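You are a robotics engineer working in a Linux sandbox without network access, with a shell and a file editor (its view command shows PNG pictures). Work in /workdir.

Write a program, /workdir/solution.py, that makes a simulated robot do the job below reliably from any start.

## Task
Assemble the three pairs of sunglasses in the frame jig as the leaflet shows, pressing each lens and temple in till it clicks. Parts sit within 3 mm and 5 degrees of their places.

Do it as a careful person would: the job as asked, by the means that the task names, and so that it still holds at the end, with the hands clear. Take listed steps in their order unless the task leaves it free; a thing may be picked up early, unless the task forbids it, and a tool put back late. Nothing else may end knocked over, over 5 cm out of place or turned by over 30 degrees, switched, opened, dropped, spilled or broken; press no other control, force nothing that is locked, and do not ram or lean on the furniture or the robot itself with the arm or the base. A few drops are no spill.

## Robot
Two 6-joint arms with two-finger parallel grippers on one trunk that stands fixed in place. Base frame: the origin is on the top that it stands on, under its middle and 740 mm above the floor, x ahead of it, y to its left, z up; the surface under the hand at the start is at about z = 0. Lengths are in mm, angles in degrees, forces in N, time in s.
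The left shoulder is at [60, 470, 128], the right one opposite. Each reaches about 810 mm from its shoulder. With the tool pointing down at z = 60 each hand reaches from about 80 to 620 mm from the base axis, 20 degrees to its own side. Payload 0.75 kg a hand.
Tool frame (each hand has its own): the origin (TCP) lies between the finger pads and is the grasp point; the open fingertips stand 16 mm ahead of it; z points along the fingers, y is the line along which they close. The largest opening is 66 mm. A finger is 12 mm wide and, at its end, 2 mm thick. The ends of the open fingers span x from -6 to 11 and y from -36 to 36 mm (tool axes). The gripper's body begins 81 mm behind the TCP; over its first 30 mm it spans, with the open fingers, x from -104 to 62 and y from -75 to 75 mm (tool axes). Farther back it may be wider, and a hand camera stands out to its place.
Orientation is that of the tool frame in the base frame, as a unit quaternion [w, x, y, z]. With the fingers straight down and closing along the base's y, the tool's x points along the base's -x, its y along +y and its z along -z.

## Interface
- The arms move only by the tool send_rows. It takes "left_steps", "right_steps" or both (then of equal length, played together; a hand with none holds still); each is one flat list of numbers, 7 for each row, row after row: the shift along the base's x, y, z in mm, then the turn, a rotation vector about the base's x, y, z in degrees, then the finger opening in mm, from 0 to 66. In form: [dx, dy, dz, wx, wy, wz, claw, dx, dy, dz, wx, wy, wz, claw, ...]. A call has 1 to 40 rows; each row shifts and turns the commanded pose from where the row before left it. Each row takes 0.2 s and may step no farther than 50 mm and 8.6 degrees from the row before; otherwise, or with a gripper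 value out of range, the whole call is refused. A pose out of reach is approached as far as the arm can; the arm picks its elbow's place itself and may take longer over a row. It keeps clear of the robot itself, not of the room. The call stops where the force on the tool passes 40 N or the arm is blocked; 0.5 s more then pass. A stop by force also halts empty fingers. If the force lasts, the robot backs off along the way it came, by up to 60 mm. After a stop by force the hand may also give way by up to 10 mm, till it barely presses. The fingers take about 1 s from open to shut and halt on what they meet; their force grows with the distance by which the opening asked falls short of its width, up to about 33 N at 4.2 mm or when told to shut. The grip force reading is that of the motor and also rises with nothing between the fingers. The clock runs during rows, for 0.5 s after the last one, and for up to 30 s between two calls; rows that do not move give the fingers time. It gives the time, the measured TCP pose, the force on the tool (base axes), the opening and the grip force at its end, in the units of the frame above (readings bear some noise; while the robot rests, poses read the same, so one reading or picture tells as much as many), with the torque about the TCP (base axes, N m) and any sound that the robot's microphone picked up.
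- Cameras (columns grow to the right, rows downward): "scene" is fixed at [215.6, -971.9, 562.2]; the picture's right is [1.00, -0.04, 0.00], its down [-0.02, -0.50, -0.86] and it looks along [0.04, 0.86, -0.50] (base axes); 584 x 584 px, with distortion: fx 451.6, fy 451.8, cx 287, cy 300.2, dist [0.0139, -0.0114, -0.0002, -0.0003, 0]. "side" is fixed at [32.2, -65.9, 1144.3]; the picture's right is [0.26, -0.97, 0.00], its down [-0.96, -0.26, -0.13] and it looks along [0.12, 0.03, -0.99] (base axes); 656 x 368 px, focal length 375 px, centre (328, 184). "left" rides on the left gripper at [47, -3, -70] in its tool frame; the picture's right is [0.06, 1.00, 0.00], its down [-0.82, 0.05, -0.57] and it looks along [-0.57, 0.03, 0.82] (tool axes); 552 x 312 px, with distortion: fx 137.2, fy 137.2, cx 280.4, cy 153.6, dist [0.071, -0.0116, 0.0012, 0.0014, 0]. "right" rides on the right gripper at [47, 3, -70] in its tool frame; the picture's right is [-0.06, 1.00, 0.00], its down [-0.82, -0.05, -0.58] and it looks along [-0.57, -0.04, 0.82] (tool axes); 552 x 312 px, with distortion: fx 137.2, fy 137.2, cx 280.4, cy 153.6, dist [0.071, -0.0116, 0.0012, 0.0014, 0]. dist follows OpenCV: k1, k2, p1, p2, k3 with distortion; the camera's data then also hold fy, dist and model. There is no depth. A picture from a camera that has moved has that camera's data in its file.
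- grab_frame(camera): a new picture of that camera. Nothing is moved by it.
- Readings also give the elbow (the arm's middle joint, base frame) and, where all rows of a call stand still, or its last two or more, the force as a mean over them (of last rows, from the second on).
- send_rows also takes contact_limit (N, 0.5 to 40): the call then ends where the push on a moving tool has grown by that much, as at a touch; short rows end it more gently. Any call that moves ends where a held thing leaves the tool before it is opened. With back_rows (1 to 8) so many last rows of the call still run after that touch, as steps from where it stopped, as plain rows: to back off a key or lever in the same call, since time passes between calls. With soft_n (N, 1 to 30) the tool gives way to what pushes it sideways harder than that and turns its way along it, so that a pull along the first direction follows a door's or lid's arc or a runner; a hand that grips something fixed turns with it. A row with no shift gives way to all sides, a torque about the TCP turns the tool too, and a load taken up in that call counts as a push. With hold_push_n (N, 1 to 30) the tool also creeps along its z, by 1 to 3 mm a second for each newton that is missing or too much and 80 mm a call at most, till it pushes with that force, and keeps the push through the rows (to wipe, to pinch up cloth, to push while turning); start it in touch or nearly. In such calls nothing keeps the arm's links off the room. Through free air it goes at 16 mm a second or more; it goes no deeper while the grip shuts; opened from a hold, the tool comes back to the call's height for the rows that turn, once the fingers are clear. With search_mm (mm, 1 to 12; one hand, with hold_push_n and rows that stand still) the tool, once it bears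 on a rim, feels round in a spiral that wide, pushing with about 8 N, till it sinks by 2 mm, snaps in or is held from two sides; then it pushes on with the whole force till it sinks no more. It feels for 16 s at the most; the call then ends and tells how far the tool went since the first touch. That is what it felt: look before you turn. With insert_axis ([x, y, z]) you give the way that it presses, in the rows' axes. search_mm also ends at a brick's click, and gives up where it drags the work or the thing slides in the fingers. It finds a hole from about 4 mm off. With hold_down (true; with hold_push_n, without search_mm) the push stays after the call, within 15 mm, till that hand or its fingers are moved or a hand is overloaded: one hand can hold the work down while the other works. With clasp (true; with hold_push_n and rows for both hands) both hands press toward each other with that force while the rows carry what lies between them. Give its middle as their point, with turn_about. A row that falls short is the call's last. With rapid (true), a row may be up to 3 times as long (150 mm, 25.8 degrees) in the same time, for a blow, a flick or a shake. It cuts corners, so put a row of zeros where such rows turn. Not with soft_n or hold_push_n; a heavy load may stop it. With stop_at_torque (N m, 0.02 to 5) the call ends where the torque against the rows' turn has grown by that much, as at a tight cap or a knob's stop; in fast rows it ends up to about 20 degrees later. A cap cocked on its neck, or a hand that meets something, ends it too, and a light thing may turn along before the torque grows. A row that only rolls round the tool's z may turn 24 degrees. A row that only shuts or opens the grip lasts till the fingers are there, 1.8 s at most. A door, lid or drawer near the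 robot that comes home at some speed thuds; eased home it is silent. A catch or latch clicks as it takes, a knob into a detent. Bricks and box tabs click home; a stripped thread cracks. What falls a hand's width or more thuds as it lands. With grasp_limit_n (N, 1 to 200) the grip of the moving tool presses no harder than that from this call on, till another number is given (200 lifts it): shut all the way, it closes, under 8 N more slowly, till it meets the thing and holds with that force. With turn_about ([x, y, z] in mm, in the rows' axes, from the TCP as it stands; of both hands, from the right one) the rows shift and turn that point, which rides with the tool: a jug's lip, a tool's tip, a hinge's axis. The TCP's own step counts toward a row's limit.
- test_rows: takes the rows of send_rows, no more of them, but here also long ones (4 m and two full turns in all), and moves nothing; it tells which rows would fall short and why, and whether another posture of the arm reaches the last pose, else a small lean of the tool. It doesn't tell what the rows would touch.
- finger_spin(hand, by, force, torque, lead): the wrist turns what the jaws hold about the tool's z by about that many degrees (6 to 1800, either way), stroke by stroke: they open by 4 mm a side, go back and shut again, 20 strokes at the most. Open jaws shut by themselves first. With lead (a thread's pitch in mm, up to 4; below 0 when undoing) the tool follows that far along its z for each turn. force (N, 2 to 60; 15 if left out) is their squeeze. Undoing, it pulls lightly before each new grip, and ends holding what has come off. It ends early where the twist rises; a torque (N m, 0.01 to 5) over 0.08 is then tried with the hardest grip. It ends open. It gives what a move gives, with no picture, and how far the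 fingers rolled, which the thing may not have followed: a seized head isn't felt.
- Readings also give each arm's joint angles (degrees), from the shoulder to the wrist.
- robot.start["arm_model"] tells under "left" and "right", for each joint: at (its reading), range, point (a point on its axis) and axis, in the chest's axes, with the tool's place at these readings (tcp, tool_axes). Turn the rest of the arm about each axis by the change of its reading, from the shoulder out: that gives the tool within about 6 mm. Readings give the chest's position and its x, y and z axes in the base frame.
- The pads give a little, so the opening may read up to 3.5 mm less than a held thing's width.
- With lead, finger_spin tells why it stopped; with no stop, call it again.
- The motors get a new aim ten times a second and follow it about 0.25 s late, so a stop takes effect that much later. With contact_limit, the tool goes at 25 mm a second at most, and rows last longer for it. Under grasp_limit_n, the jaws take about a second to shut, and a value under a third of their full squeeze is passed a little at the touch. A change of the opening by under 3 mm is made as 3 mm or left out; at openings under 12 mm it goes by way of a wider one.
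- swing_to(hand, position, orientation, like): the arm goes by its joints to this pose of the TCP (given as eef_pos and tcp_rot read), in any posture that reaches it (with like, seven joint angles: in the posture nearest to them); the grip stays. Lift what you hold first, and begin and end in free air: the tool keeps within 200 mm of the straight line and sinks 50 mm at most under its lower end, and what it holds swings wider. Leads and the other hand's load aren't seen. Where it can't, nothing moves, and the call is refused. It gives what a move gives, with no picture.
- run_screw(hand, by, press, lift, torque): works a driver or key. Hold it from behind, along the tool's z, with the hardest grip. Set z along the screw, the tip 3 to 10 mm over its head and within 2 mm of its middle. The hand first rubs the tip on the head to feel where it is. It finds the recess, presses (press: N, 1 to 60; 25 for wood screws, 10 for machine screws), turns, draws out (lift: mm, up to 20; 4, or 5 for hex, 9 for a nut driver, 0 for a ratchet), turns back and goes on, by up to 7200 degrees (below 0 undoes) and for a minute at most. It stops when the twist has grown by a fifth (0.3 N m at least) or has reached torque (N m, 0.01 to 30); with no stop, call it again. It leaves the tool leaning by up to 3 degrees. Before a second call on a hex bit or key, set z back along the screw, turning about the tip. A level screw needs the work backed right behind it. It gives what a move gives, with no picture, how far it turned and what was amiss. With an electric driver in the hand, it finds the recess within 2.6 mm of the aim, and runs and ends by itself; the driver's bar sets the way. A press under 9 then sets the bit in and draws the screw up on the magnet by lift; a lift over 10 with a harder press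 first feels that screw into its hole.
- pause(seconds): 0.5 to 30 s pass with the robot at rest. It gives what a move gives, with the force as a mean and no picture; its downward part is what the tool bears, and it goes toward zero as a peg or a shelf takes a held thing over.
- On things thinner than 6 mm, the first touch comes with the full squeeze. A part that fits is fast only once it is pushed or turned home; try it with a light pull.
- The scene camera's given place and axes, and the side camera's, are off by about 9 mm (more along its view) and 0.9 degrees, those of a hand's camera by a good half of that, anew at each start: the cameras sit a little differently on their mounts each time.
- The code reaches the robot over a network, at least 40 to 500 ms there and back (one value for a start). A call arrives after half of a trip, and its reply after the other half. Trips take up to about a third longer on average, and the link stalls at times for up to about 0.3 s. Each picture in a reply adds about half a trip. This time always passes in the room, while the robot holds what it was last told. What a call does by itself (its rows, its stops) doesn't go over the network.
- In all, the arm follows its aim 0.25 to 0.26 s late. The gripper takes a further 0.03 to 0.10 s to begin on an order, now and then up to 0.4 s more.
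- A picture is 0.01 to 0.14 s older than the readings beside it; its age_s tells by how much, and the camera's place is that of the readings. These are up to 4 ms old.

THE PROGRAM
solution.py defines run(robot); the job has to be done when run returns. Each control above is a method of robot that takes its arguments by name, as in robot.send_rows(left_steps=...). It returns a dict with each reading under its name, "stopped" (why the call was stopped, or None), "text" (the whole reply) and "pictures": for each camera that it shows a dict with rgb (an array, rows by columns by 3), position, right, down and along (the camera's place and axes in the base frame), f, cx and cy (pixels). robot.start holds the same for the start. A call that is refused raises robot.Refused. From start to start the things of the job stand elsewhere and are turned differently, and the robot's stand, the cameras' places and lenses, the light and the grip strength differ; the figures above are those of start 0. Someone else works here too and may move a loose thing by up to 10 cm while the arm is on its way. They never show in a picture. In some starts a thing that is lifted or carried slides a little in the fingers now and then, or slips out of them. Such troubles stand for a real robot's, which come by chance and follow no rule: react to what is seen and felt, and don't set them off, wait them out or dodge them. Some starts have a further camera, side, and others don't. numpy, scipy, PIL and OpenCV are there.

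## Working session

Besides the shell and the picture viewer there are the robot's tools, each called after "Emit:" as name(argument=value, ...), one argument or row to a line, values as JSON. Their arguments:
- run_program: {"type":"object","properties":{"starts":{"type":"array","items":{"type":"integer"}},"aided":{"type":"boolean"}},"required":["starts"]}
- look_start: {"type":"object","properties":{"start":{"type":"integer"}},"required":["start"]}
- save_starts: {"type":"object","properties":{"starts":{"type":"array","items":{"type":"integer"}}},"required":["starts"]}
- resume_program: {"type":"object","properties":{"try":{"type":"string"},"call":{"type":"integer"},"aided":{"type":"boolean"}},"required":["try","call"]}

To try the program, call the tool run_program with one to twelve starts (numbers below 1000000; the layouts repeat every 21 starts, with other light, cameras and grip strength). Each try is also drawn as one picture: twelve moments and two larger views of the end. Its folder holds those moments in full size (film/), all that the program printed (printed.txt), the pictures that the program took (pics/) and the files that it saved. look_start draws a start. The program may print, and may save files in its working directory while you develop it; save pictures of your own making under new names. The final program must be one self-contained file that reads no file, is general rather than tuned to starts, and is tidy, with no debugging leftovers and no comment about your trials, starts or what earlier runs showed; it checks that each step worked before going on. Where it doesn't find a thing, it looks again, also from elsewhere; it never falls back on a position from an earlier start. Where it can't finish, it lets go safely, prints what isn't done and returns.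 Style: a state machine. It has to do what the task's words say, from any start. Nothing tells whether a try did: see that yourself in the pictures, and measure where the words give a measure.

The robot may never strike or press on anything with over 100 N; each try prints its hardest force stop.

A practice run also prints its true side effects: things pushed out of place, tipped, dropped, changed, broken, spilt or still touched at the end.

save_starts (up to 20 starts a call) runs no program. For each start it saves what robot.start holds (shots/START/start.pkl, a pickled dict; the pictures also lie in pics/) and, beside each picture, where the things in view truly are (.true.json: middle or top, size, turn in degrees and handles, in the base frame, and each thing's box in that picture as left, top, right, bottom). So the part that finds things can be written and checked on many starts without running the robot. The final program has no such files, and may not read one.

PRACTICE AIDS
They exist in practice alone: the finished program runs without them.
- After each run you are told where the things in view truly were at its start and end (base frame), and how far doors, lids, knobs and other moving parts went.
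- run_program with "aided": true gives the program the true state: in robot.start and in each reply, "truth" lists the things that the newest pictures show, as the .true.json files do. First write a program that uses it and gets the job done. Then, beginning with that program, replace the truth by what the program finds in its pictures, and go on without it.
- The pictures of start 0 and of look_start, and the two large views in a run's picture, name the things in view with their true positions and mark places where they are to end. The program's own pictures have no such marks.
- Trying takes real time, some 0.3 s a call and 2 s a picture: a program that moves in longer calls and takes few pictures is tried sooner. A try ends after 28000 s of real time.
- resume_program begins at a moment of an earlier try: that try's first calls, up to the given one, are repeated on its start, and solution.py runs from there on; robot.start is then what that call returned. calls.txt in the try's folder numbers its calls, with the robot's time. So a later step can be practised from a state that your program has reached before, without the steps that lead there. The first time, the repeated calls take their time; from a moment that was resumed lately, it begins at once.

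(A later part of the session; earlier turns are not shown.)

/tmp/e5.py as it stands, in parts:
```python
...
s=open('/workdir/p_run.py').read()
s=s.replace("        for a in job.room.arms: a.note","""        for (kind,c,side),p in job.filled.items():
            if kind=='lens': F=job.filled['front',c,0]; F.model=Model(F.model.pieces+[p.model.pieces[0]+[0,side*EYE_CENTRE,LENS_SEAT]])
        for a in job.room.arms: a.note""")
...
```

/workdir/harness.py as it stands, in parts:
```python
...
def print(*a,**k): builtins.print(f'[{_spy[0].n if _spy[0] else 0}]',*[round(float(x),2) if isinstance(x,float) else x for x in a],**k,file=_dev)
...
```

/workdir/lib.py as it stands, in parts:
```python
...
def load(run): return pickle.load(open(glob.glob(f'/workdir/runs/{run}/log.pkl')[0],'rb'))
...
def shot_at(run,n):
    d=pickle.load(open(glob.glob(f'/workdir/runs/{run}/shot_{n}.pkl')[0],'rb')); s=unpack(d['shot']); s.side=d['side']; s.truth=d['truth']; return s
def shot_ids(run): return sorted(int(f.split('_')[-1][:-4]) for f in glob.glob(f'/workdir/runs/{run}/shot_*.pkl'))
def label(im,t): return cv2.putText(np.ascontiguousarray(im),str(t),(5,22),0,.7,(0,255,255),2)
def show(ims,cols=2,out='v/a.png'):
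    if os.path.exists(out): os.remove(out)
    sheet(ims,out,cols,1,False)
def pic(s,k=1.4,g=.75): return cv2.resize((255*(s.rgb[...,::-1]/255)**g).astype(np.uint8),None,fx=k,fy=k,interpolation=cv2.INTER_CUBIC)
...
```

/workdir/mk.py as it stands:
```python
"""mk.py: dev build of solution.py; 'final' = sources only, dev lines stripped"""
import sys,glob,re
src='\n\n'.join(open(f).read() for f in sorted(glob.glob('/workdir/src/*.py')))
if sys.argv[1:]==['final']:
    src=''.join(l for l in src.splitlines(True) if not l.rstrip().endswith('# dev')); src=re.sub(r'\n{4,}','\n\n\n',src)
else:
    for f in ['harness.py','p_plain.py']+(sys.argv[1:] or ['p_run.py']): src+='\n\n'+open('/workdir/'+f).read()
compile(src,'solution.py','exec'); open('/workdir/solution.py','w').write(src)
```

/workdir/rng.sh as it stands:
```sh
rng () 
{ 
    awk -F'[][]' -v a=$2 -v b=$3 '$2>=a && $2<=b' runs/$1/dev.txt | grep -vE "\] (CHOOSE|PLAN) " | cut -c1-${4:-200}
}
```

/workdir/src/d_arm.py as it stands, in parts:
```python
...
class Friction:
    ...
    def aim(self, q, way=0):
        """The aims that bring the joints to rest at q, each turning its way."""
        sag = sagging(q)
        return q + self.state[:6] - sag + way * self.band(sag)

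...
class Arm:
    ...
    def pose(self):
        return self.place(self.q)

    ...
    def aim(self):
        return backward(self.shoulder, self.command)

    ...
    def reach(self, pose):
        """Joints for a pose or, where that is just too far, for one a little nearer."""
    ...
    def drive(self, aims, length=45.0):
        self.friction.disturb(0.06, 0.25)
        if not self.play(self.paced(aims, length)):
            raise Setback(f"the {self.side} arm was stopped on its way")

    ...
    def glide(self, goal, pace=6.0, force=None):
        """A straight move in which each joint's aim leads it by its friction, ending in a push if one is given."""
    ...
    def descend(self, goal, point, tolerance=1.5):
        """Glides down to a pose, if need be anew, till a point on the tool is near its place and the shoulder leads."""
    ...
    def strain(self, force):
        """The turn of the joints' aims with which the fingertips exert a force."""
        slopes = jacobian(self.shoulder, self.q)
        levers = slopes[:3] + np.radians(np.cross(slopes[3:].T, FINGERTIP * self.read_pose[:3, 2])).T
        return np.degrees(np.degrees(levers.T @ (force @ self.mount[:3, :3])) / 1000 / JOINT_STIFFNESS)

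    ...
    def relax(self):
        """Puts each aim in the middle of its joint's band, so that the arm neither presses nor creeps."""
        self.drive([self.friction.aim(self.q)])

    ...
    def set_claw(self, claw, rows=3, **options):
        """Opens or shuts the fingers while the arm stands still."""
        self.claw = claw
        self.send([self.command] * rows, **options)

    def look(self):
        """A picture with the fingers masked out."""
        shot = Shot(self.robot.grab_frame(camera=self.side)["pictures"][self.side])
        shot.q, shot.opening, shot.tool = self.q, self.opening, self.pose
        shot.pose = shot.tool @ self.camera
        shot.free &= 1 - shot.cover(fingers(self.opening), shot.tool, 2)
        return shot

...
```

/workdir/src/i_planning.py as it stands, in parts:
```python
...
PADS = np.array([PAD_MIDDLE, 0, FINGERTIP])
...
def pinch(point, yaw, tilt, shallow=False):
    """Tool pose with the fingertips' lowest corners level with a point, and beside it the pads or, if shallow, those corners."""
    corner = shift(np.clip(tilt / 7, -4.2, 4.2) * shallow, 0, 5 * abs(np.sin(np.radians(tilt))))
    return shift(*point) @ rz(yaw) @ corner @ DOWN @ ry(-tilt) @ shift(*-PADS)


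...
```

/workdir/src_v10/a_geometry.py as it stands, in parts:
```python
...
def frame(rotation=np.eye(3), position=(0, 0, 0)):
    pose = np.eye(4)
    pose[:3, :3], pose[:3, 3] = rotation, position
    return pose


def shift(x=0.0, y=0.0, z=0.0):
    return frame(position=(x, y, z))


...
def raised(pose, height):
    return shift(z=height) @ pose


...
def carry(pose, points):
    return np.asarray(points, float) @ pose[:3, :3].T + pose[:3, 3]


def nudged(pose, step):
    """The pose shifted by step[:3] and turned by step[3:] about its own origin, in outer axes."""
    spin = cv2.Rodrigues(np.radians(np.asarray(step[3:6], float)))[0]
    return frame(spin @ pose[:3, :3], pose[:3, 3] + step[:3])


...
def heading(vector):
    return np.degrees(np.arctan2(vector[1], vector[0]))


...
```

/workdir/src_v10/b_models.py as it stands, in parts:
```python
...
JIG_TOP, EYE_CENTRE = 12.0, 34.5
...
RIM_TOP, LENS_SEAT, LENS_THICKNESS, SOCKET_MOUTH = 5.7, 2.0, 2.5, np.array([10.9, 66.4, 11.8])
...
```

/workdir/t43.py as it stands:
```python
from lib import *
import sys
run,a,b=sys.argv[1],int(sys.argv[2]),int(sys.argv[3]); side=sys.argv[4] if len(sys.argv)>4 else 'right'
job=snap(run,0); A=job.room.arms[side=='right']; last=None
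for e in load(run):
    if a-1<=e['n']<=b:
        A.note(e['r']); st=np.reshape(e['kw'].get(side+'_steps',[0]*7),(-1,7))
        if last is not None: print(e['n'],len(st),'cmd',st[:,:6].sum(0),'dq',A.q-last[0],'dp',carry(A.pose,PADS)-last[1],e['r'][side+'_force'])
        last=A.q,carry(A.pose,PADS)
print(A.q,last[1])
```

```bash
cd /workdir && . ./rng.sh; rng 039_start31 545 660 170 | grep -vE " (descend|F (8|12|16|24)) " | tail -52; echo; rng 039_start33 280 335 170 | grep -vE " (descend|F (8|12|16|24)) "
```

```text
[545]    in hand 545 0.93 0.86 42 34.4 [ 0.94 -0.51 -2.04 -0.65  1.84 -1.3 ]
[545] LAY_IN t 851.8 cpu 49.74
[547]    in hand 547 1.0 1.0 17 34.4 [-0.73 -0.09  0.44 -0.07  0.39  0.03]
[547]    front 547 0.97 78 [ 0.89 -0.07 -0.84 -0.02  0.03 -0.3 ]
[555]    sunk [-0.51 -0.82 -0.8 ]
[563]    sunk [ 0.18 -0.62 -0.87]
[563]    laid [-0.18  0.62  3.3  -0.04  0.02  0.11]
[566] PRESS t 878.3 cpu 50.0
[571]    F 4 [-0.66  1.54  3.79] [-0.4, -0.1, 11.5] False
[575]    F 20 [-0.76  1.63  3.59] [6.7, 11.5, 27.2] False
[581]    F 4 [0.36 0.41 3.37] [3.8, 6.7, 15.1] False
[585]    F 20 [0.19 0.41 3.24] [1.3, 2.5, 23.9] False
[587]    F 28 [0.09 0.41 3.14] [0.4, 1.3, 29.8] False
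[594]    F 4 [-0.58  0.83  3.3 ] [-1.3, -1.4, 11.2] False
[598]    F 20 [-0.71  0.81  3.1 ] [5.2, 9.6, 29.0] False
[600]    F 28 [-0.62  0.85  2.99] [6.6, 13.2, 36.4] False
[607]    F 4 [0.31 0.64 2.9 ] [3.6, 7.8, 14.5] False
[611]    F 20 [0.04 0.46 2.8 ] [5.0, 12.7, 26.7] False
[613]    F 28 [0.05 0.4  2.67] [7.6, 15.0, 35.7] False
[614]    >> t=946.9 stopped in row 2 (right hand): the force on the tool passed its limit at 41 N (the readings are from after the stop); the commanded pose is now the me
[622]    F 4 [-1.03  0.38  3.33] [3.8, 8.3, 11.1] False
[626]    F 20 [-1.56  0.29  2.98] [7.7, 15.7, 24.0] False
[628]    F 28 [-1.82  0.07  2.9 ] [9.5, 17.8, 31.2] False
[629]    F 32 [-2.05 -0.16  2.9 ] [7.5, 13.1, 30.7] False
[630]    >> t=968.5 stopped in row 2 (right hand): the force on the tool passed its limit at 40 N (the readings are from after the stop); the commanded pose is now the me
[633] SETBACK the lens did not click ['  File "solution.py", line 1726, in run', '    state = state()']
[633] RECOVER t 971.2 cpu 50.68
[635] INSPECT t 973.9 cpu 50.7
[640]    inspect black lens -1 [638, 640] 0.27 [-73.9  -30.65  19.56] moved 11.11
[640] INSPECT t 980.3 cpu 52.56
[644]    inspect black lens -1 [642, 644] 0.33 [-74.67 -27.24  19.04] moved 5.79
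[644]    known 0.2 -2.0 1
[644]    for the black pair's right lens : assemble black lens -1 [-74.67 -27.24  19.04] left cost 4.86 open 41.2 [-1.2  -1.72 17.32] [ 0.   -0.21 -0.98] []
[644] PICK t 988.7 cpu 54.58
[648]    hover 648 0.0 0 [0. 0. 0. 0. 0. 0.]
[648] SETBACK a lens is no longer where it was ['  File "solution.py", line 1726, in run', '    state = state()']
[648] RECOVER t 1000.4 cpu 54.73
[650] INSPECT t 1003.1 cpu 54.74
[656]    inspect black lens -1 [654, 656] 0.21 [-84.16 -27.07  12.82] moved 16.19
[656]    instead 0.41 [-100.17   25.42   22.32]
[656]    known 0.51 -3.0 1
[656] SEARCH t 1014.0 cpu 56.72

[280] INSPECT t 507.6 cpu 49.14
[288]    inspect black front -1 [284, 286, 288] 0.8 [-79.83   0.32  14.9 ] moved 0.83
[288]    known 0.52 0.0 1
[288]    seated? [-0.62  0.32 -0.25  0.15  0.46  0.05]
[288] DONE the black pair's front
[288]    for the red pair's left lens : assemble red lens 1 [  -0.86 -163.19   25.78] right cost 0.8 open 46.2 [-1.2   1.72 17.32] [ 0.    0.21 -0.98] []
[288] PICK t 521.8 cpu 49.95
[290]    hover 290 0.86 48 [ 0.29 -0.38 -0.65 -0.84  0.08 -0.26]
[295]    sunk [-0.52  0.08 -0.39]
[295]    down [ 0.52 -0.08  0.39] 16.88
[296]    shut 34.3
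[298]    in hand 298 1.0 0.98 39 34.3 [ 0.   -0.3   0.5   1.4  -1.15  0.84]
[298] LAY_IN t 536.3 cpu 50.38
[300]    in hand 300 0.96 0.95 26 34.3 [ 0.03 -0.45  0.16 -0.05 -0.49  0.59]
[300]    front 300 0.89 176 [ 0.03  0.24  0.29 -0.28 -0.08 -0.16]
[308]    sunk [-0.31 -0.53 -0.38]
[308]    laid [ 0.31  0.53  1.   -0.5   0.12  0.21]
[311] PRESS t 552.0 cpu 50.54
[318]    F 4 [-0.7   2.75  3.53] [1.2, 0.7, 10.5] False
[322]    F 20 [-1.    2.37  3.55] [13.9, 15.0, 26.1] False
[328]    F 4 [-0.07  1.47  3.61] [4.0, 3.3, 11.3] False
[332]    F 20 [-0.16  1.37  3.71] [11.5, 11.2, 25.9] False
[334]    F 28 [-0.9   1.07  3.51] [6.7, 7.5, 30.0] False
```

```bash
cd /workdir && . ./rng.sh; rng 039_start37 484 545 170 | grep -vE " (F (8|12|16|24)) " | head -40; echo ...; rng 039_start37 930 1080 150 | grep -E "for the|SETB|front |DONE|   F |in hand|place"| head -50; echo; rng 039_start35 630 650 170
```

```text
[484]    descend [1.29 0.77 0.62] [ 0.18 -0.15  0.14] 1.46
[486]    descend [ 1.99 -1.42 -0.68] [-0.06 -0.3  -0.17] 1.07
[488]    descend [ 0.82 -0.75  0.21] [ 0.17 -0.03 -0.26] 1.49
[494]    sunk [-0.25 -0.15 -1.1 ]
[494]    laid [ 0.25  0.15  4.58 -0.55  0.2   0.34]
[497] PRESS t 900.0 cpu 46.47
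[500]    descend [0.59 1.4  3.78] [ 0.37 -0.13 -0.2 ] 2.35
[501]    >> t=906.8 stopped in row 4 (right hand): the force on the tool passed its limit at 40 N (the readings are from after the stop); the commanded pose is now the me
[501] SETBACK the right arm was stopped on its way ['    self.drive(aims + aims[-1:])', '    ~~~~~~~~~~^^^^^^^^^^^^^^^^^^']
[501] RECOVER t 906.8 cpu 46.5
[504] INSPECT t 911.4 cpu 46.53
[509]    inspect black lens -1 [507, 509] 0.3 [-73.36 -32.02  19.34] moved 9.24
[509] INSPECT t 918.5 cpu 48.73
[513]    inspect black lens -1 [511, 513] 0.24 [-72.6  -29.61  22.21] moved 6.9
[513]    instead 0.32 [ 5.31 43.87 22.52]
[513] INSPECT t 927.1 cpu 50.89
[517]    inspect black lens -1 [515, 517] 0.18 [ 2.96 43.75 13.39] moved 18.58
[517] SEARCH t 938.3 cpu 52.76
...
[930]    F 15 [-0.1  -0.65 -4.71  0.19  1.56  2.17] [3.5, 2.9, 18.0] 6.5 False
[931]    F 18 [-0.44 -0.79 -5.64  0.17  1.38  2.07] [3.9, 3.9, 21.6] 6.5 True
[935] DONE the red pair's right temple
[935]    for the brown pair's right temple : assemble brown temple -1 [ -48.58 -454.15    2.69] right cost 0.0 open 22.16 [ -0.   -13.37  46.57] [ 0. 
[944]    in hand 944 0.94 0.86 88 6.5 [ 1.77  0.28 -0.23  0.76 -2.39  1.09]
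[946]    in hand 946 0.95 0.91 61 6.5 [-0.96  0.28  2.51  0.64 -1.68  0.77]
[952]    front 952 0.99 74 [-0.53  0.17 -1.23  0.03 -0.02 -0.32]
[953]    front 953 0.92 177 [ 0.12 -0.69 -0.31 -0.05 -0.12  0.1 ]
[962]    F 3 [ 0.5   0.46 -0.46  1.11  1.01 -1.26] [1.5, -0.7, 9.2] 6.5 False
[963]    F 6 [ 0.6   0.59 -0.46  1.31  0.95 -1.54] [2.7, -1.5, 13.8] 6.5 False
[967]    in hand 967 1.0 1.0 54 6.5 [-1.31 -0.07  0.68  0.07 -0.84 -0.09]
[972]    front 972 0.96 72 [ 0.27  0.37 -1.11 -0.09 -0.12 -0.12]
[973]    front 973 0.93 177 [ 0.04 -0.97 -0.24 -0.21 -0.09  0.25]
[982]    F 3 [-1.3  -0.18 -3.92 -0.64  0.5  -1.05] [-0.6, 1.0, 3.8] 6.5 False
[983]    F 6 [-0.86  0.28 -4.11 -0.41  0.69 -1.59] [4.4, 3.6, 10.4] 6.5 False
[984]    F 9 [-0.8   0.21 -4.03 -0.49  0.79 -1.85] [2.0, 0.3, 12.3] 6.5 False
[985]    F 12 [-0.71  0.21 -4.14 -0.58  0.85 -2.08] [1.2, 2.3, 16.1] 6.5 False
[986]    F 15 [-0.65  0.12 -4.13 -0.57  0.77 -2.03] [-0.3, 1.5, 18.2] 6.5 False
[987]    F 18 [-0.89 -0.39 -5.1  -0.92  0.59 -2.25] [1.6, 4.3, 20.2] 6.5 True
[991] DONE the brown pair's right temple
[991]    for the black pair's right temple : set aside black temple -1 [-202.38 -237.55    3.57] left cost 1.81 open 21.26 [ -0.   -15.88  46.37] [0. 
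[1000]    in hand 1000 0.88 0.58 64 6.6 [-2.25  0.62  2.99  0.23 -0.94  0.94]
[1000]    place [-159.38 -115.      6.84] -150.0
[1002]    in hand 1002 0.89 0.8 62 6.5 [ 0.65 -0.22  0.69 -0.76  0.62 -0.38]
[1017]    for the black pair's right temple : assemble black temple -1 [-215.04 -155.58    3.99] right cost 0.0 open 22.16 [ -0.   -13.37  46.57] [ 0.
[1031]    in hand 1031 0.97 0.96 76 6.3 [-0.17  0.49 -0.09  0.1  -1.22  0.82]
[1033]    in hand 1033 0.81 0.79 56 6.3 [ 0.12  0.4   1.99  0.69 -0.13  1.01]
[1046]    front 1046 0.75 106 [-0.24  1.35 -1.16 -0.28 -0.08 -0.2 ]
[1047]    front 1047 0.78 192 [ 0.27  0.47 -0.9  -0.29 -0.62 -0.12]
[1050]    in hand 1050 0.89 0.89 59 6.3 [-2.05 -0.62  1.6   0.84 -1.88 -0.24]
[1054]    front 1054 0.75 104 [ 0.22  1.44 -1.27 -0.43 -0.01 -0.18]
[1055]    front 1055 0.77 199 [-0.31  0.54 -0.67 -0.24 -0.45  0.05]
[1063]    F 3 [-0.52 -0.53 -1.21 -0.26  0.54  1.17] [0.6, 2.5, 6.7] 6.3 False
[1064]    F 6 [-0.36 -1.34 -2.36 -0.34  0.66  0.83] [0.9, 1.5, 0.6] 6.3 False
[1068]    in hand 1068 0.89 0.83 66 6.1 [-3.15 -0.56  2.23  1.03 -4.11 -0.07]
[1075]    front 1075 0.34 97 [ 0.48  1.43 -0.39 -0.32  0.01  0.29]
[1075] SETBACK the front is not seen in its seat ['    step = register(room, shots[0], front)', '  File "<string>", line 3, in _reg']
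[1080]    place [-160.   -220.      6.84] 90.0

[631]    mouth [-0.31 -0.42  0.13]
[632]    in [ 0.57  0.19 -0.13]
[633]    in [ 1.11  0.85 -0.92]
[634]    in [ 1.38  1.23 -0.99]
[635]    F 3 [ 1.43  1.44 -1.07 -1.66  0.81  2.08] [-0.7, -2.8, 9.6] 6.4 False
[636]    F 6 [ 1.38  1.55 -1.15 -1.64  0.74  2.11] [-0.7, -2.0, 11.3] 6.4 False
[640]    in hand 640 0.93 0.89 109 6.4 [ 1.46  0.01 -1.73  0.01  1.43 -0.18]
[641]    descend [-0.74  0.46  0.05] [0.12 0.39 0.01] 1.95
[647]    front 647 0.0 0 [0. 0. 0. 0. 0. 0.]
[647] SETBACK the front is not seen in its seat ['    step = register(room, shots[0], front)', '  File "<string>", line 3, in _reg']
[647] RECOVER t 1067.5 cpu 54.16
```

```bash
cd /workdir && cat > t65.py <<'EOF'
from lib import *
def near(run,n): return min(shot_ids(run),key=lambda i:abs(i-n))
ims=[]
for r,n,nm in (('039_start31',545,'green right'),('039_start31',547,'green right'),('039_start31',567,'green right'),('039_start31',640,'green right'),('039_start33',298,'grey left'),('039_start33',300,'grey left'),('039_start33',312,'grey left'),('039_start33',382,'grey left')):
    n=near(r,n); s=shot_at(r,n); print(r,n,[(t['centre'],t['yaw'],t['tilt']) for t in s.truth if nm in t['name']], s.tool[:3,3].round(1))
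    ims.append(label(pic(s,2.4)[60:460,340:1000],f'{r[4:]} {n}'))
show(ims)
EOF
python t65.py
```

```text
039_start31 545 [([382.0, -221.0, 55.0], -92.0, 0)] [  25.1 -237.2   68.5]
039_start31 547 [([275.0, -15.0, 49.0], -89.0, 0)] [-81.3 -31.   62.6]
039_start31 567 [([273.0, -10.0, 18.0], -79.0, 8)] [-79.8 -29.   65. ]
039_start31 640 [([273.0, -7.0, 18.0], -83.0, 11)] [-67.5 -38.4  70.8]
039_start33 298 [([357.0, -243.0, 57.0], -90.0, 1)] [   0.2 -161.4   73.9]
039_start33 300 [([436.0, -46.0, 51.0], -90.0, 1)] [79.  36.1 67.7]
039_start33 312 [([433.0, -50.0, 18.0], -99.0, 9)] [79.9 37.8 65.2]
039_start33 381 [([433.0, -53.0, 18.0], -94.0, 11)] [78.3 37.9 69.3]
```

View /workdir/v/a.png

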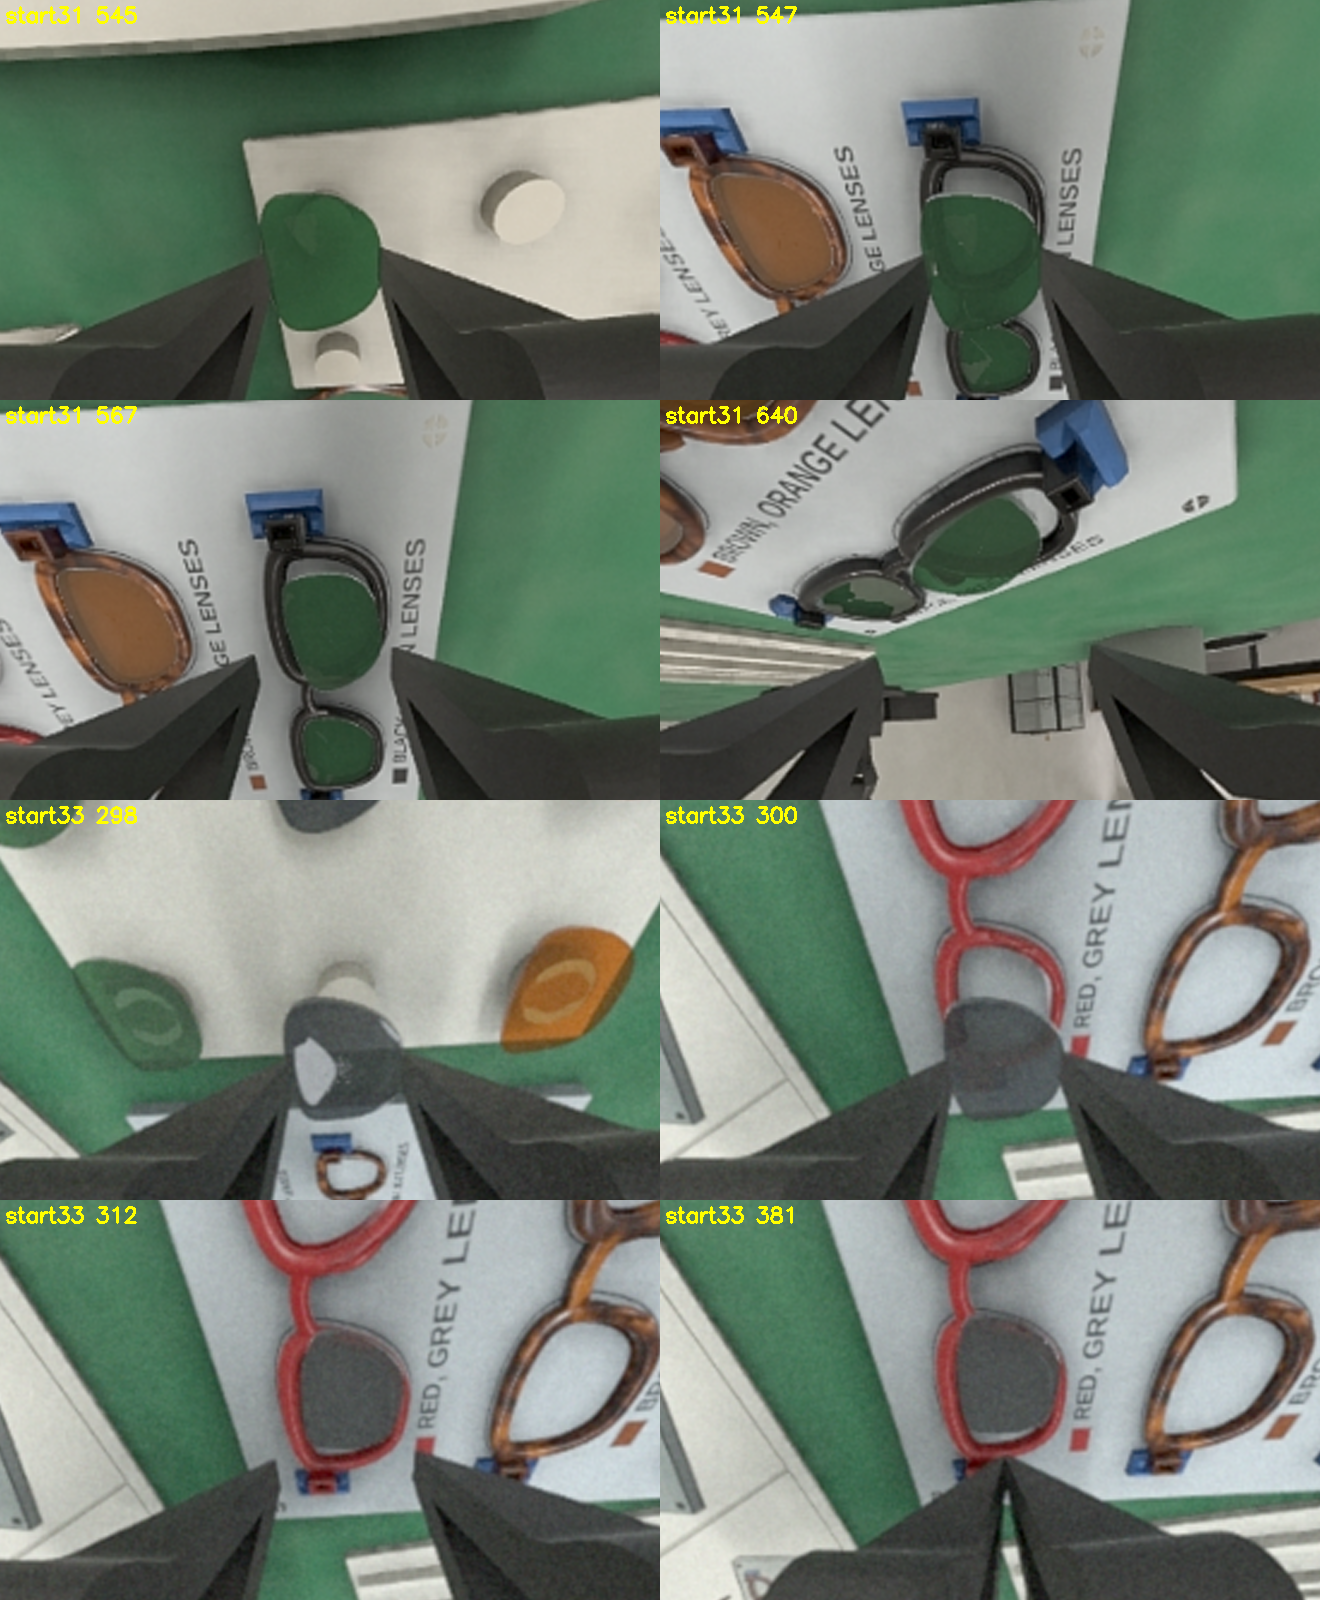

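```bash
cd /workdir && cat harness.py; sed -n '300,312p' runs/039_start33/calls.txt | cut -c1-150
```

```text
"""dev only: logging wrapper; exec'd after the sources"""
import pickle,time,os,builtins,traceback
np.set_printoptions(precision=2,suppress=True,linewidth=200)
cv2.setNumThreads(1)
LOG=[]; _dev=open('dev.txt','w',buffering=1); _spy=[None]
def print(*a,**k): builtins.print(f'[{_spy[0].n if _spy[0] else 0}]',*[round(float(x),2) if isinstance(x,float) else x for x in a],**k,file=_dev)
class Spy:
    def __init__(s,robot,n=0): s.r=robot; s.start=robot.start; s.Refused=robot.Refused; s.n=n; s.truth=robot.start.get('truth'); s.t=robot.start.get('t',0); _spy[0]=s
    def __getattr__(s,k):
        f=getattr(s.r,k)
        def g(**kw):
            r=f(**kw); s.n+=1; s.t=r.get('t',s.t)
            if r.get('truth'): s.truth=r['truth']
            if k!='grab_frame': LOG.append(dict(kind=k,n=s.n,kw=kw,r={a:b for a,b in r.items() if a!='pictures'}))
            extra=[l for l in r.get('text','').split('\n') if l and not l.startswith(('t:','left_','right_','chest','stops so far','left joints','right joints'))]
            if k!='grab_frame' and (r.get('stopped') or extra): print(f'   >> t={s.t}','|'.join(extra)[:170])
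            return r
        return g
_look=Arm.look
def pack(s):
    d=dict(s.__dict__); d['rgb']=d['rgb'].astype(np.uint8); return d
def look(self,*a,**k):
    shot=_look(self,*a,**k); shot.n=self.robot.n
    pickle.dump(dict(side=self.side,shot=pack(shot),truth=self.robot.truth),open(f'shot_{shot.n}.pkl','wb')); return shot
Arm.look=look
def dump():
    pickle.dump(LOG,open('log.pkl','wb')); print('cpu',time.process_time(),'t',_spy[0].t)
300 539.0 s grab_frame
301 540.8 s send_rows
302 541.8 s send_rows
303 542.8 s send_rows
304 543.8 s send_rows
305 544.8 s send_rows
306 545.8 s send_rows
307 546.8 s send_rows
308 547.8 s send_rows
309 548.6 s send_rows
310 550.2 s send_rows
311 552.0 s send_rows
312 552.1 s grab_frame
```

```bash
cd /workdir && cat >> p_plain.py <<'EOF'
def restore_commands(job,run,n):
    for a in job.room.arms:
        for e in pickle.load(open(f'/workdir/runs/{run}/log.pkl','rb')):
            if e['n']>n: break
            kw,r=e['kw'],e['r']
            if e['kind']=='swing_to' and kw['hand']==a.side:
                w,x,y,z=kw['orientation']; a.command=frame(Rotation.from_quat([x,y,z,w]).as_matrix(),kw['position'])
            if a.side+'_steps' in kw:
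                for row in np.reshape(kw[a.side+'_steps'],(-1,7)): a.command=nudged(a.command,row[:6]); a.claw=row[6]
                if r['stopped']:
                    w,x,y,z=r[a.side+'_tcp_rot']; a.command=frame(Rotation.from_quat([x,y,z,w]).as_matrix(),r[a.side+'_eef_pos'])
        a.adrift=False
    job.robot.n=n
def where(arm,name):
    arm.look(); return [(t['centre'],t['yaw'],t['tilt']) for t in arm.robot.truth if name in t['name']]
EOF
cat > hook.py <<'EOF'
def exp(state,job=job):
    restore_commands(job,'039_start33',308); arm=job.room.arms[1]; W=lambda t:builtins.print(t,where(arm,'grey left'),carry(arm.pose,PADS).round(1),arm.opening)
    W('held'); arm.relax(); W('relaxed'); arm.set_claw(42.3,4); W('open'); arm.glide(raised(arm.pose,28),8); W('up')
    held=arm.pose; goal=job.filled['front','red',0].pose@shift(0,EYE_CENTRE,RIM_TOP)
    tool=pinch(carry(goal,(-1,-4,1.5)),heading(-held[:3,0]),-np.degrees(np.arcsin(held[2,0])),True); arm.set_claw(0,5)
    for force in (3,6):
        arm.descend(raised(tool,8),PADS,2.5); arm.glide(raised(tool,-1),3); W('touch')
        path=np.array([arm.reach(shift(y=k)@arm.pose) for k in np.arange(0,10.1,1.)]); ways=np.clip(np.diff(path,axis=0)/0.02,-1,1)
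        arm.drive([arm.friction.aim(q,w)+arm.strain(np.array([0,0,-force])) for q,w in zip(path[1:],ways)]); W('dragged')
        arm.relax(); arm.glide(raised(arm.pose,28),8); W('up')
job.run=exp
EOF
python mk.py
```

```text
(no output)
```

Emit:
resume_program(
  try="039_start33",
  call=308,
  aided=true,
)

```text
start 33: the program ran to its end; ended at 586 s after 32 calls; force stops 0; side effects: none; picture: runs/040_start33/film.png
truly, at the start (base frame, mm): black sunglass front middle [336.0, 223.0, 12.0], turned -175.0 degrees; brown sunglass front middle [459.0, -67.0, 18.0], turned 54.0 degrees; red sunglass front middle [339.0, -4.0, 22.0], turned -79.0 degrees; green left-hand lens middle [430.0, -243.0, 25.0], turned -90.0 degrees; green right-hand lens middle [430.0, -317.0, 25.0], turned -90.0 degrees; orange left-hand lens middle [278.0, -243.0, 25.0], turned -90.0 degrees; orange right-hand lens middle [278.0, -317.0, 25.0], turned -90.0 degrees; grey left-hand lens middle [354.0, -243.0, 25.0], turned -90.0 degrees; grey right-hand lens middle [354.0, -317.0, 25.0], turned -90.0 degrees; black left-hand plug-in temple middle [393.0, -531.0, 4.0], turned -143.0 degrees; black right-hand plug-in temple middle [559.0, -460.0, 3.0], turned -67.0 degrees; brown left-hand plug-in temple middle [247.0, -463.0, 4.0], turned 144.0 degrees; brown right-hand plug-in temple middle [530.0, -334.0, 5.0], turned -61.0 degrees; red left-hand plug-in temple middle [229.0, -161.0, 14.0], turned 89.0 degrees; red right-hand plug-in temple middle [248.0, -382.0, 8.0], turned 118.0 degrees; front rest middle [314.0, 127.0, 9.0], turned -81.0 degrees
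truly, at the end (base frame, mm): black sunglass front middle [276.0, -80.0, 18.0], turned -90.0 degrees; brown sunglass front middle [356.0, -80.0, 18.0], turned -90.0 degrees; red sunglass front middle [436.0, -79.0, 18.0], turned -90.0 degrees; green left-hand lens middle [430.0, -243.0, 25.0], turned -90.0 degrees; green right-hand lens middle [430.0, -317.0, 25.0], turned -90.0 degrees; orange left-hand lens middle [278.0, -243.0, 25.0], turned -90.0 degrees; orange right-hand lens middle [278.0, -317.0, 25.0], turned -90.0 degrees; grey left-hand lens middle [435.0, -45.0, 17.0], turned -90.0 degrees; grey right-hand lens middle [354.0, -317.0, 25.0], turned -90.0 degrees; black left-hand plug-in temple middle [393.0, -531.0, 4.0], turned -143.0 degrees; black right-hand plug-in temple middle [559.0, -460.0, 3.0], turned -67.0 degrees; brown left-hand plug-in temple middle [247.0, -463.0, 4.0], turned 144.0 degrees; brown right-hand plug-in temple middle [530.0, -334.0, 5.0], turned -61.0 degrees; red left-hand plug-in temple middle [184.0, -240.0, 3.0], turned -141.0 degrees; red right-hand plug-in temple middle [248.0, -382.0, 8.0], turned 118.0 degrees; sunglasses leaflet middle [629.0, -80.0, 133.0], turned -90.0 degrees
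held [([435.0, -44.0, 20.0], -90.0, 0)] [78.3 37.6 19.5] 34.3
relaxed [([435.0, -44.0, 20.0], -90.0, 0)] [78.4 37.6 19.3] 34.3
open [([435.0, -45.0, 17.0], -90.0, 0)] [76.3 37.7 19.2] 42.0
up [([434.0, -46.0, 17.0], -90.0, 0)] [74.3 35.5 35.3] 42.2
touch [([434.0, -46.0, 17.0], -90.0, 0)] [77.3 29.7 18.8] 0.0
dragged [([435.0, -45.0, 17.0], -90.0, 0)] [78.8 33.3 19. ] 0.0
up [([435.0, -45.0, 17.0], -90.0, 0)] [77.9 33.6 44.9] 0.0
touch [([435.0, -45.0, 17.0], -90.0, 0)] [78.4 31.9 18.9] 0.0
dragged [([435.0, -45.0, 16.0], -90.0, 3)] [79.7 33.6 18.3] 0.0
up [([435.0, -45.0, 17.0], -90.0, 0)] [81.1 34.6 47.4] 0.0
filled 3 setbacks 1 t 585.4
```

```bash
cd /workdir && sed -i "s/'039_start33',308/'039_start33',310/; s/W('held'); arm.relax(); W('relaxed'); arm.set_claw(42.3,4); W('open');/W('open');/" hook.py && python t43.py 039_start33 305 311 right 2>&1 | cut -c1-200 | tail -8
```

```text
305 2 cmd [ 0.01  0.18 -1.13  0.    0.    0.  ] dq [ 0.04  0.35 -0.12 -0.01  0.01 -0.03] dp [-0.35  0.16 -2.82] [-9.3, -9.8, -0.4]
306 2 cmd [ 0.74  0.29 -1.28  0.    0.    0.  ] dq [ 0.03  0.02 -0.03  0.01 -0.01  0.01] dp [-0.1  0.3  0. ] [-7.5, -8.8, 0.2]
307 2 cmd [ 0.97 -0.83 -0.16  0.    0.    0.  ] dq [ 0.01  0.18 -0.09  0.   -0.01  0.  ] dp [-0.02  0.18 -1.3 ] [-10.0, -11.4, -0.2]
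308 2 cmd [ 0.71 -0.12 -1.06  0.    0.    0.  ] dq [-0.01  0.09 -0.08  0.01  0.01 -0.09] dp [ 0.21  0.1  -0.4 ] [-10.2, -11.1, -1.1]
309 1 cmd [-1.    0.53  9.57  0.51 -0.55 -0.03] dq [ 0.   -0.03 -0.21 -0.03  0.07 -0.08] dp [0.65 0.55 1.42] [8.6, 8.6, 1.5]
310 4 cmd [0. 0. 0. 0. 0. 0.] dq [-0.   -0.03  0.05  0.02  0.12  0.09] dp [-0.52 -0.42 -0.02] [6.9, 6.7, 0.7]
311 6 cmd [ 1.7  -0.06 44.04  0.91 -1.1  -0.15] dq [-0.03 -1.13 -3.18 -0.41  4.24  1.01] dp [ 1.33 -0.17 26.99] [-1.1, -1.0, -5.8]
[ 45.45  43.45  55.04   8.49  75.63 -41.46] [79.86 37.49 47.88]
```

Emit:
resume_program(
  try="039_start33",
  call=310,
  aided=true,
)

```text
start 33: the program ran to its end; ended at 585 s after 28 calls; force stops 0; side effects: none; picture: runs/041_start33/film.png
truly, at the start (base frame, mm): black sunglass front middle [336.0, 223.0, 12.0], turned -175.0 degrees; brown sunglass front middle [459.0, -67.0, 18.0], turned 54.0 degrees; red sunglass front middle [339.0, -4.0, 22.0], turned -79.0 degrees; green left-hand lens middle [430.0, -243.0, 25.0], turned -90.0 degrees; green right-hand lens middle [430.0, -317.0, 25.0], turned -90.0 degrees; orange left-hand lens middle [278.0, -243.0, 25.0], turned -90.0 degrees; orange right-hand lens middle [278.0, -317.0, 25.0], turned -90.0 degrees; grey left-hand lens middle [354.0, -243.0, 25.0], turned -90.0 degrees; grey right-hand lens middle [354.0, -317.0, 25.0], turned -90.0 degrees; black left-hand plug-in temple middle [393.0, -531.0, 4.0], turned -143.0 degrees; black right-hand plug-in temple middle [559.0, -460.0, 3.0], turned -67.0 degrees; brown left-hand plug-in temple middle [247.0, -463.0, 4.0], turned 144.0 degrees; brown right-hand plug-in temple middle [530.0, -334.0, 5.0], turned -61.0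 degrees; red left-hand plug-in temple middle [229.0, -161.0, 14.0], turned 89.0 degrees; red right-hand plug-in temple middle [248.0, -382.0, 8.0], turned 118.0 degrees; front rest middle [314.0, 127.0, 9.0], turned -81.0 degrees
truly, at the end (base frame, mm): black sunglass front middle [276.0, -80.0, 18.0], turned -90.0 degrees; brown sunglass front middle [356.0, -80.0, 18.0], turned -90.0 degrees; red sunglass front middle [435.0, -79.0, 18.0], turned -90.0 degrees; green left-hand lens middle [430.0, -243.0, 25.0], turned -90.0 degrees; green right-hand lens middle [430.0, -317.0, 25.0], turned -90.0 degrees; orange left-hand lens middle [278.0, -243.0, 25.0], turned -90.0 degrees; orange right-hand lens middle [278.0, -317.0, 25.0], turned -90.0 degrees; grey left-hand lens middle [433.0, -51.0, 18.0], turned -98.0 degrees; grey right-hand lens middle [354.0, -317.0, 25.0], turned -90.0 degrees; black left-hand plug-in temple middle [393.0, -531.0, 4.0], turned -143.0 degrees; black right-hand plug-in temple middle [559.0, -460.0, 3.0], turned -67.0 degrees; brown left-hand plug-in temple middle [247.0, -463.0, 4.0], turned 144.0 degrees; brown right-hand plug-in temple middle [530.0, -334.0, 5.0], turned -61.0 degrees; red left-hand plug-in temple middle [184.0, -240.0, 3.0], turned -141.0 degrees; red right-hand plug-in temple middle [248.0, -382.0, 8.0], turned 118.0 degrees; sunglasses leaflet middle [629.0, -80.0, 133.0], turned -90.0 degrees
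open [([433.0, -50.0, 18.0], -99.0, 9)] [78.5 37.6 20.9] 42.2
up [([433.0, -50.0, 18.0], -99.0, 9)] [76.7 35.8 37.4] 42.2
touch [([433.0, -50.0, 18.0], -98.0, 10)] [77.2 30.1 21.7] 0.0
dragged [([433.0, -50.0, 18.0], -98.0, 11)] [79.3 34.8 20.8] 0.0
up [([432.0, -50.0, 18.0], -98.0, 11)] [78.4 35.  46.1] 0.0
touch [([433.0, -50.0, 18.0], -98.0, 11)] [77.9 33.  20.8] 0.0
dragged [([433.0, -50.0, 18.0], -98.0, 11)] [79.9 37.  19.9] 0.0
up [([433.0, -51.0, 18.0], -98.0, 11)] [79.8 37.  48.4] 0.0
filled 3 setbacks 1 t 585.0
```

```bash
cd /workdir && . ./rng.sh; grep -E "inspect.*moved" runs/03[789]*/dev.txt | awk '$NF>25' | sed 's/runs\///; s/\/dev.txt//' | cut -c1-130 | head -20; grep -E "no longer|instead" runs/03[789]*/dev.txt | grep -v "start3[1237]" | cut -c1-120 | head; rng 039_start33 381 410 150 | grep -E "inspect|for the|hover|down|shut"; rng 039_start29 335 385 150 | grep -E "inspect|for the|hover|down|shut|sunk";  rng 039_start31 160 200 150 | grep -E "inspect|for the|hover|down|shut|sunk"
```

```text
038_start34:[162]    inspect None temple -1 [158, 160, 162] 0.03 [136.83 416.55  34.95] moved 35.52
runs/037_start15/dev.txt:[82]    instead 0.41 [-272.39  109.42    3.18]
runs/038_start34/dev.txt:[162]    instead 0.45 [ 78.99 520.38  25.45]
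[388]    inspect red lens 1 [386, 388] 0.22 [84.91 27.6  14.65] moved 12.1
[392]    inspect red lens 1 [390, 392] 0.18 [-78.29  38.99  13.54] moved 20.25
[396]    inspect red lens 1 [394, 396] 0.28 [78.27 31.16 14.33] moved 12.24
[396]    for the red pair's left lens : assemble red lens 1 [-68.76  30.    20.46] right cost 1.05 open 46.2 [-1.2   1.72 17.32] [ 0.    0.21 -0.98] [
[398]    hover 398 0.0 13 [ 0.  0.  0. -0.  0. -0.]
[402]    down [ 0.88 -0.43  0.17] -0.18
[403]    shut 6.0
[340]    for the black pair's left lens : assemble black lens 1 [  30.89 -155.34   24.71] right cost 0.8 open 46.2 [-1.2   1.72 17.32] [ 0.    0.21 -0
[342]    hover 342 0.97 61 [-0.13  0.54  0.8  -0.19  0.07  0.3 ]
[348]    sunk [-0.56 -0.31 -2.2 ]
[348]    down [0.56 0.31 2.2 ] 17.26
[349]    shut 0.0
[358]    inspect black lens 1 [356, 358] 0.63 [  22.95 -154.39   24.07] moved 8.37
[358]    for the black pair's left lens : assemble black lens 1 [  22.95 -154.39   24.07] right cost 2.75 open 46.2 [-1.2   1.72 17.32] [ 0.    0.21 -
[360]    hover 360 0.98 61 [ 0.08  0.06  1.17 -0.21 -0.01  0.22]
[367]    sunk [-0.69 -0.46  0.91]
[367]    down [ 0.69  0.46 -0.91] 17.0
[368]    shut 34.2
[382]    sunk [-0.12 -0.42 -1.23]
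[162]    hover 162 0.84 246 [-0.27 -0.16  0.21  0.84  1.23 -0.34]
[169]    sunk [-0.25 -0.06 -1.6 ]
[169]    down [0.25 0.06 1.6 ] 7.28
[170]    shut 45.9
[180]    inspect red front -1 [176, 178, 180] 0.74 [-100.94  327.24   16.72] moved 21.2
[180]    for the red pair's front : assemble red front -1 [-100.94  327.24   16.72] left cost 2.32 open 58.0 [ -0.4  -30.91  18.94] [ 0.   -0.41 -0.91
[182]    hover 182 0.77 233 [-0.18  0.23 -0.84 -0.46  1.13 -0.85]
[186]    down [-0.65  0.23 -1.2 ] 0.8
[187]    shut 45.7
[196]    sunk [ 0.09 -0.1  -0.04]
```

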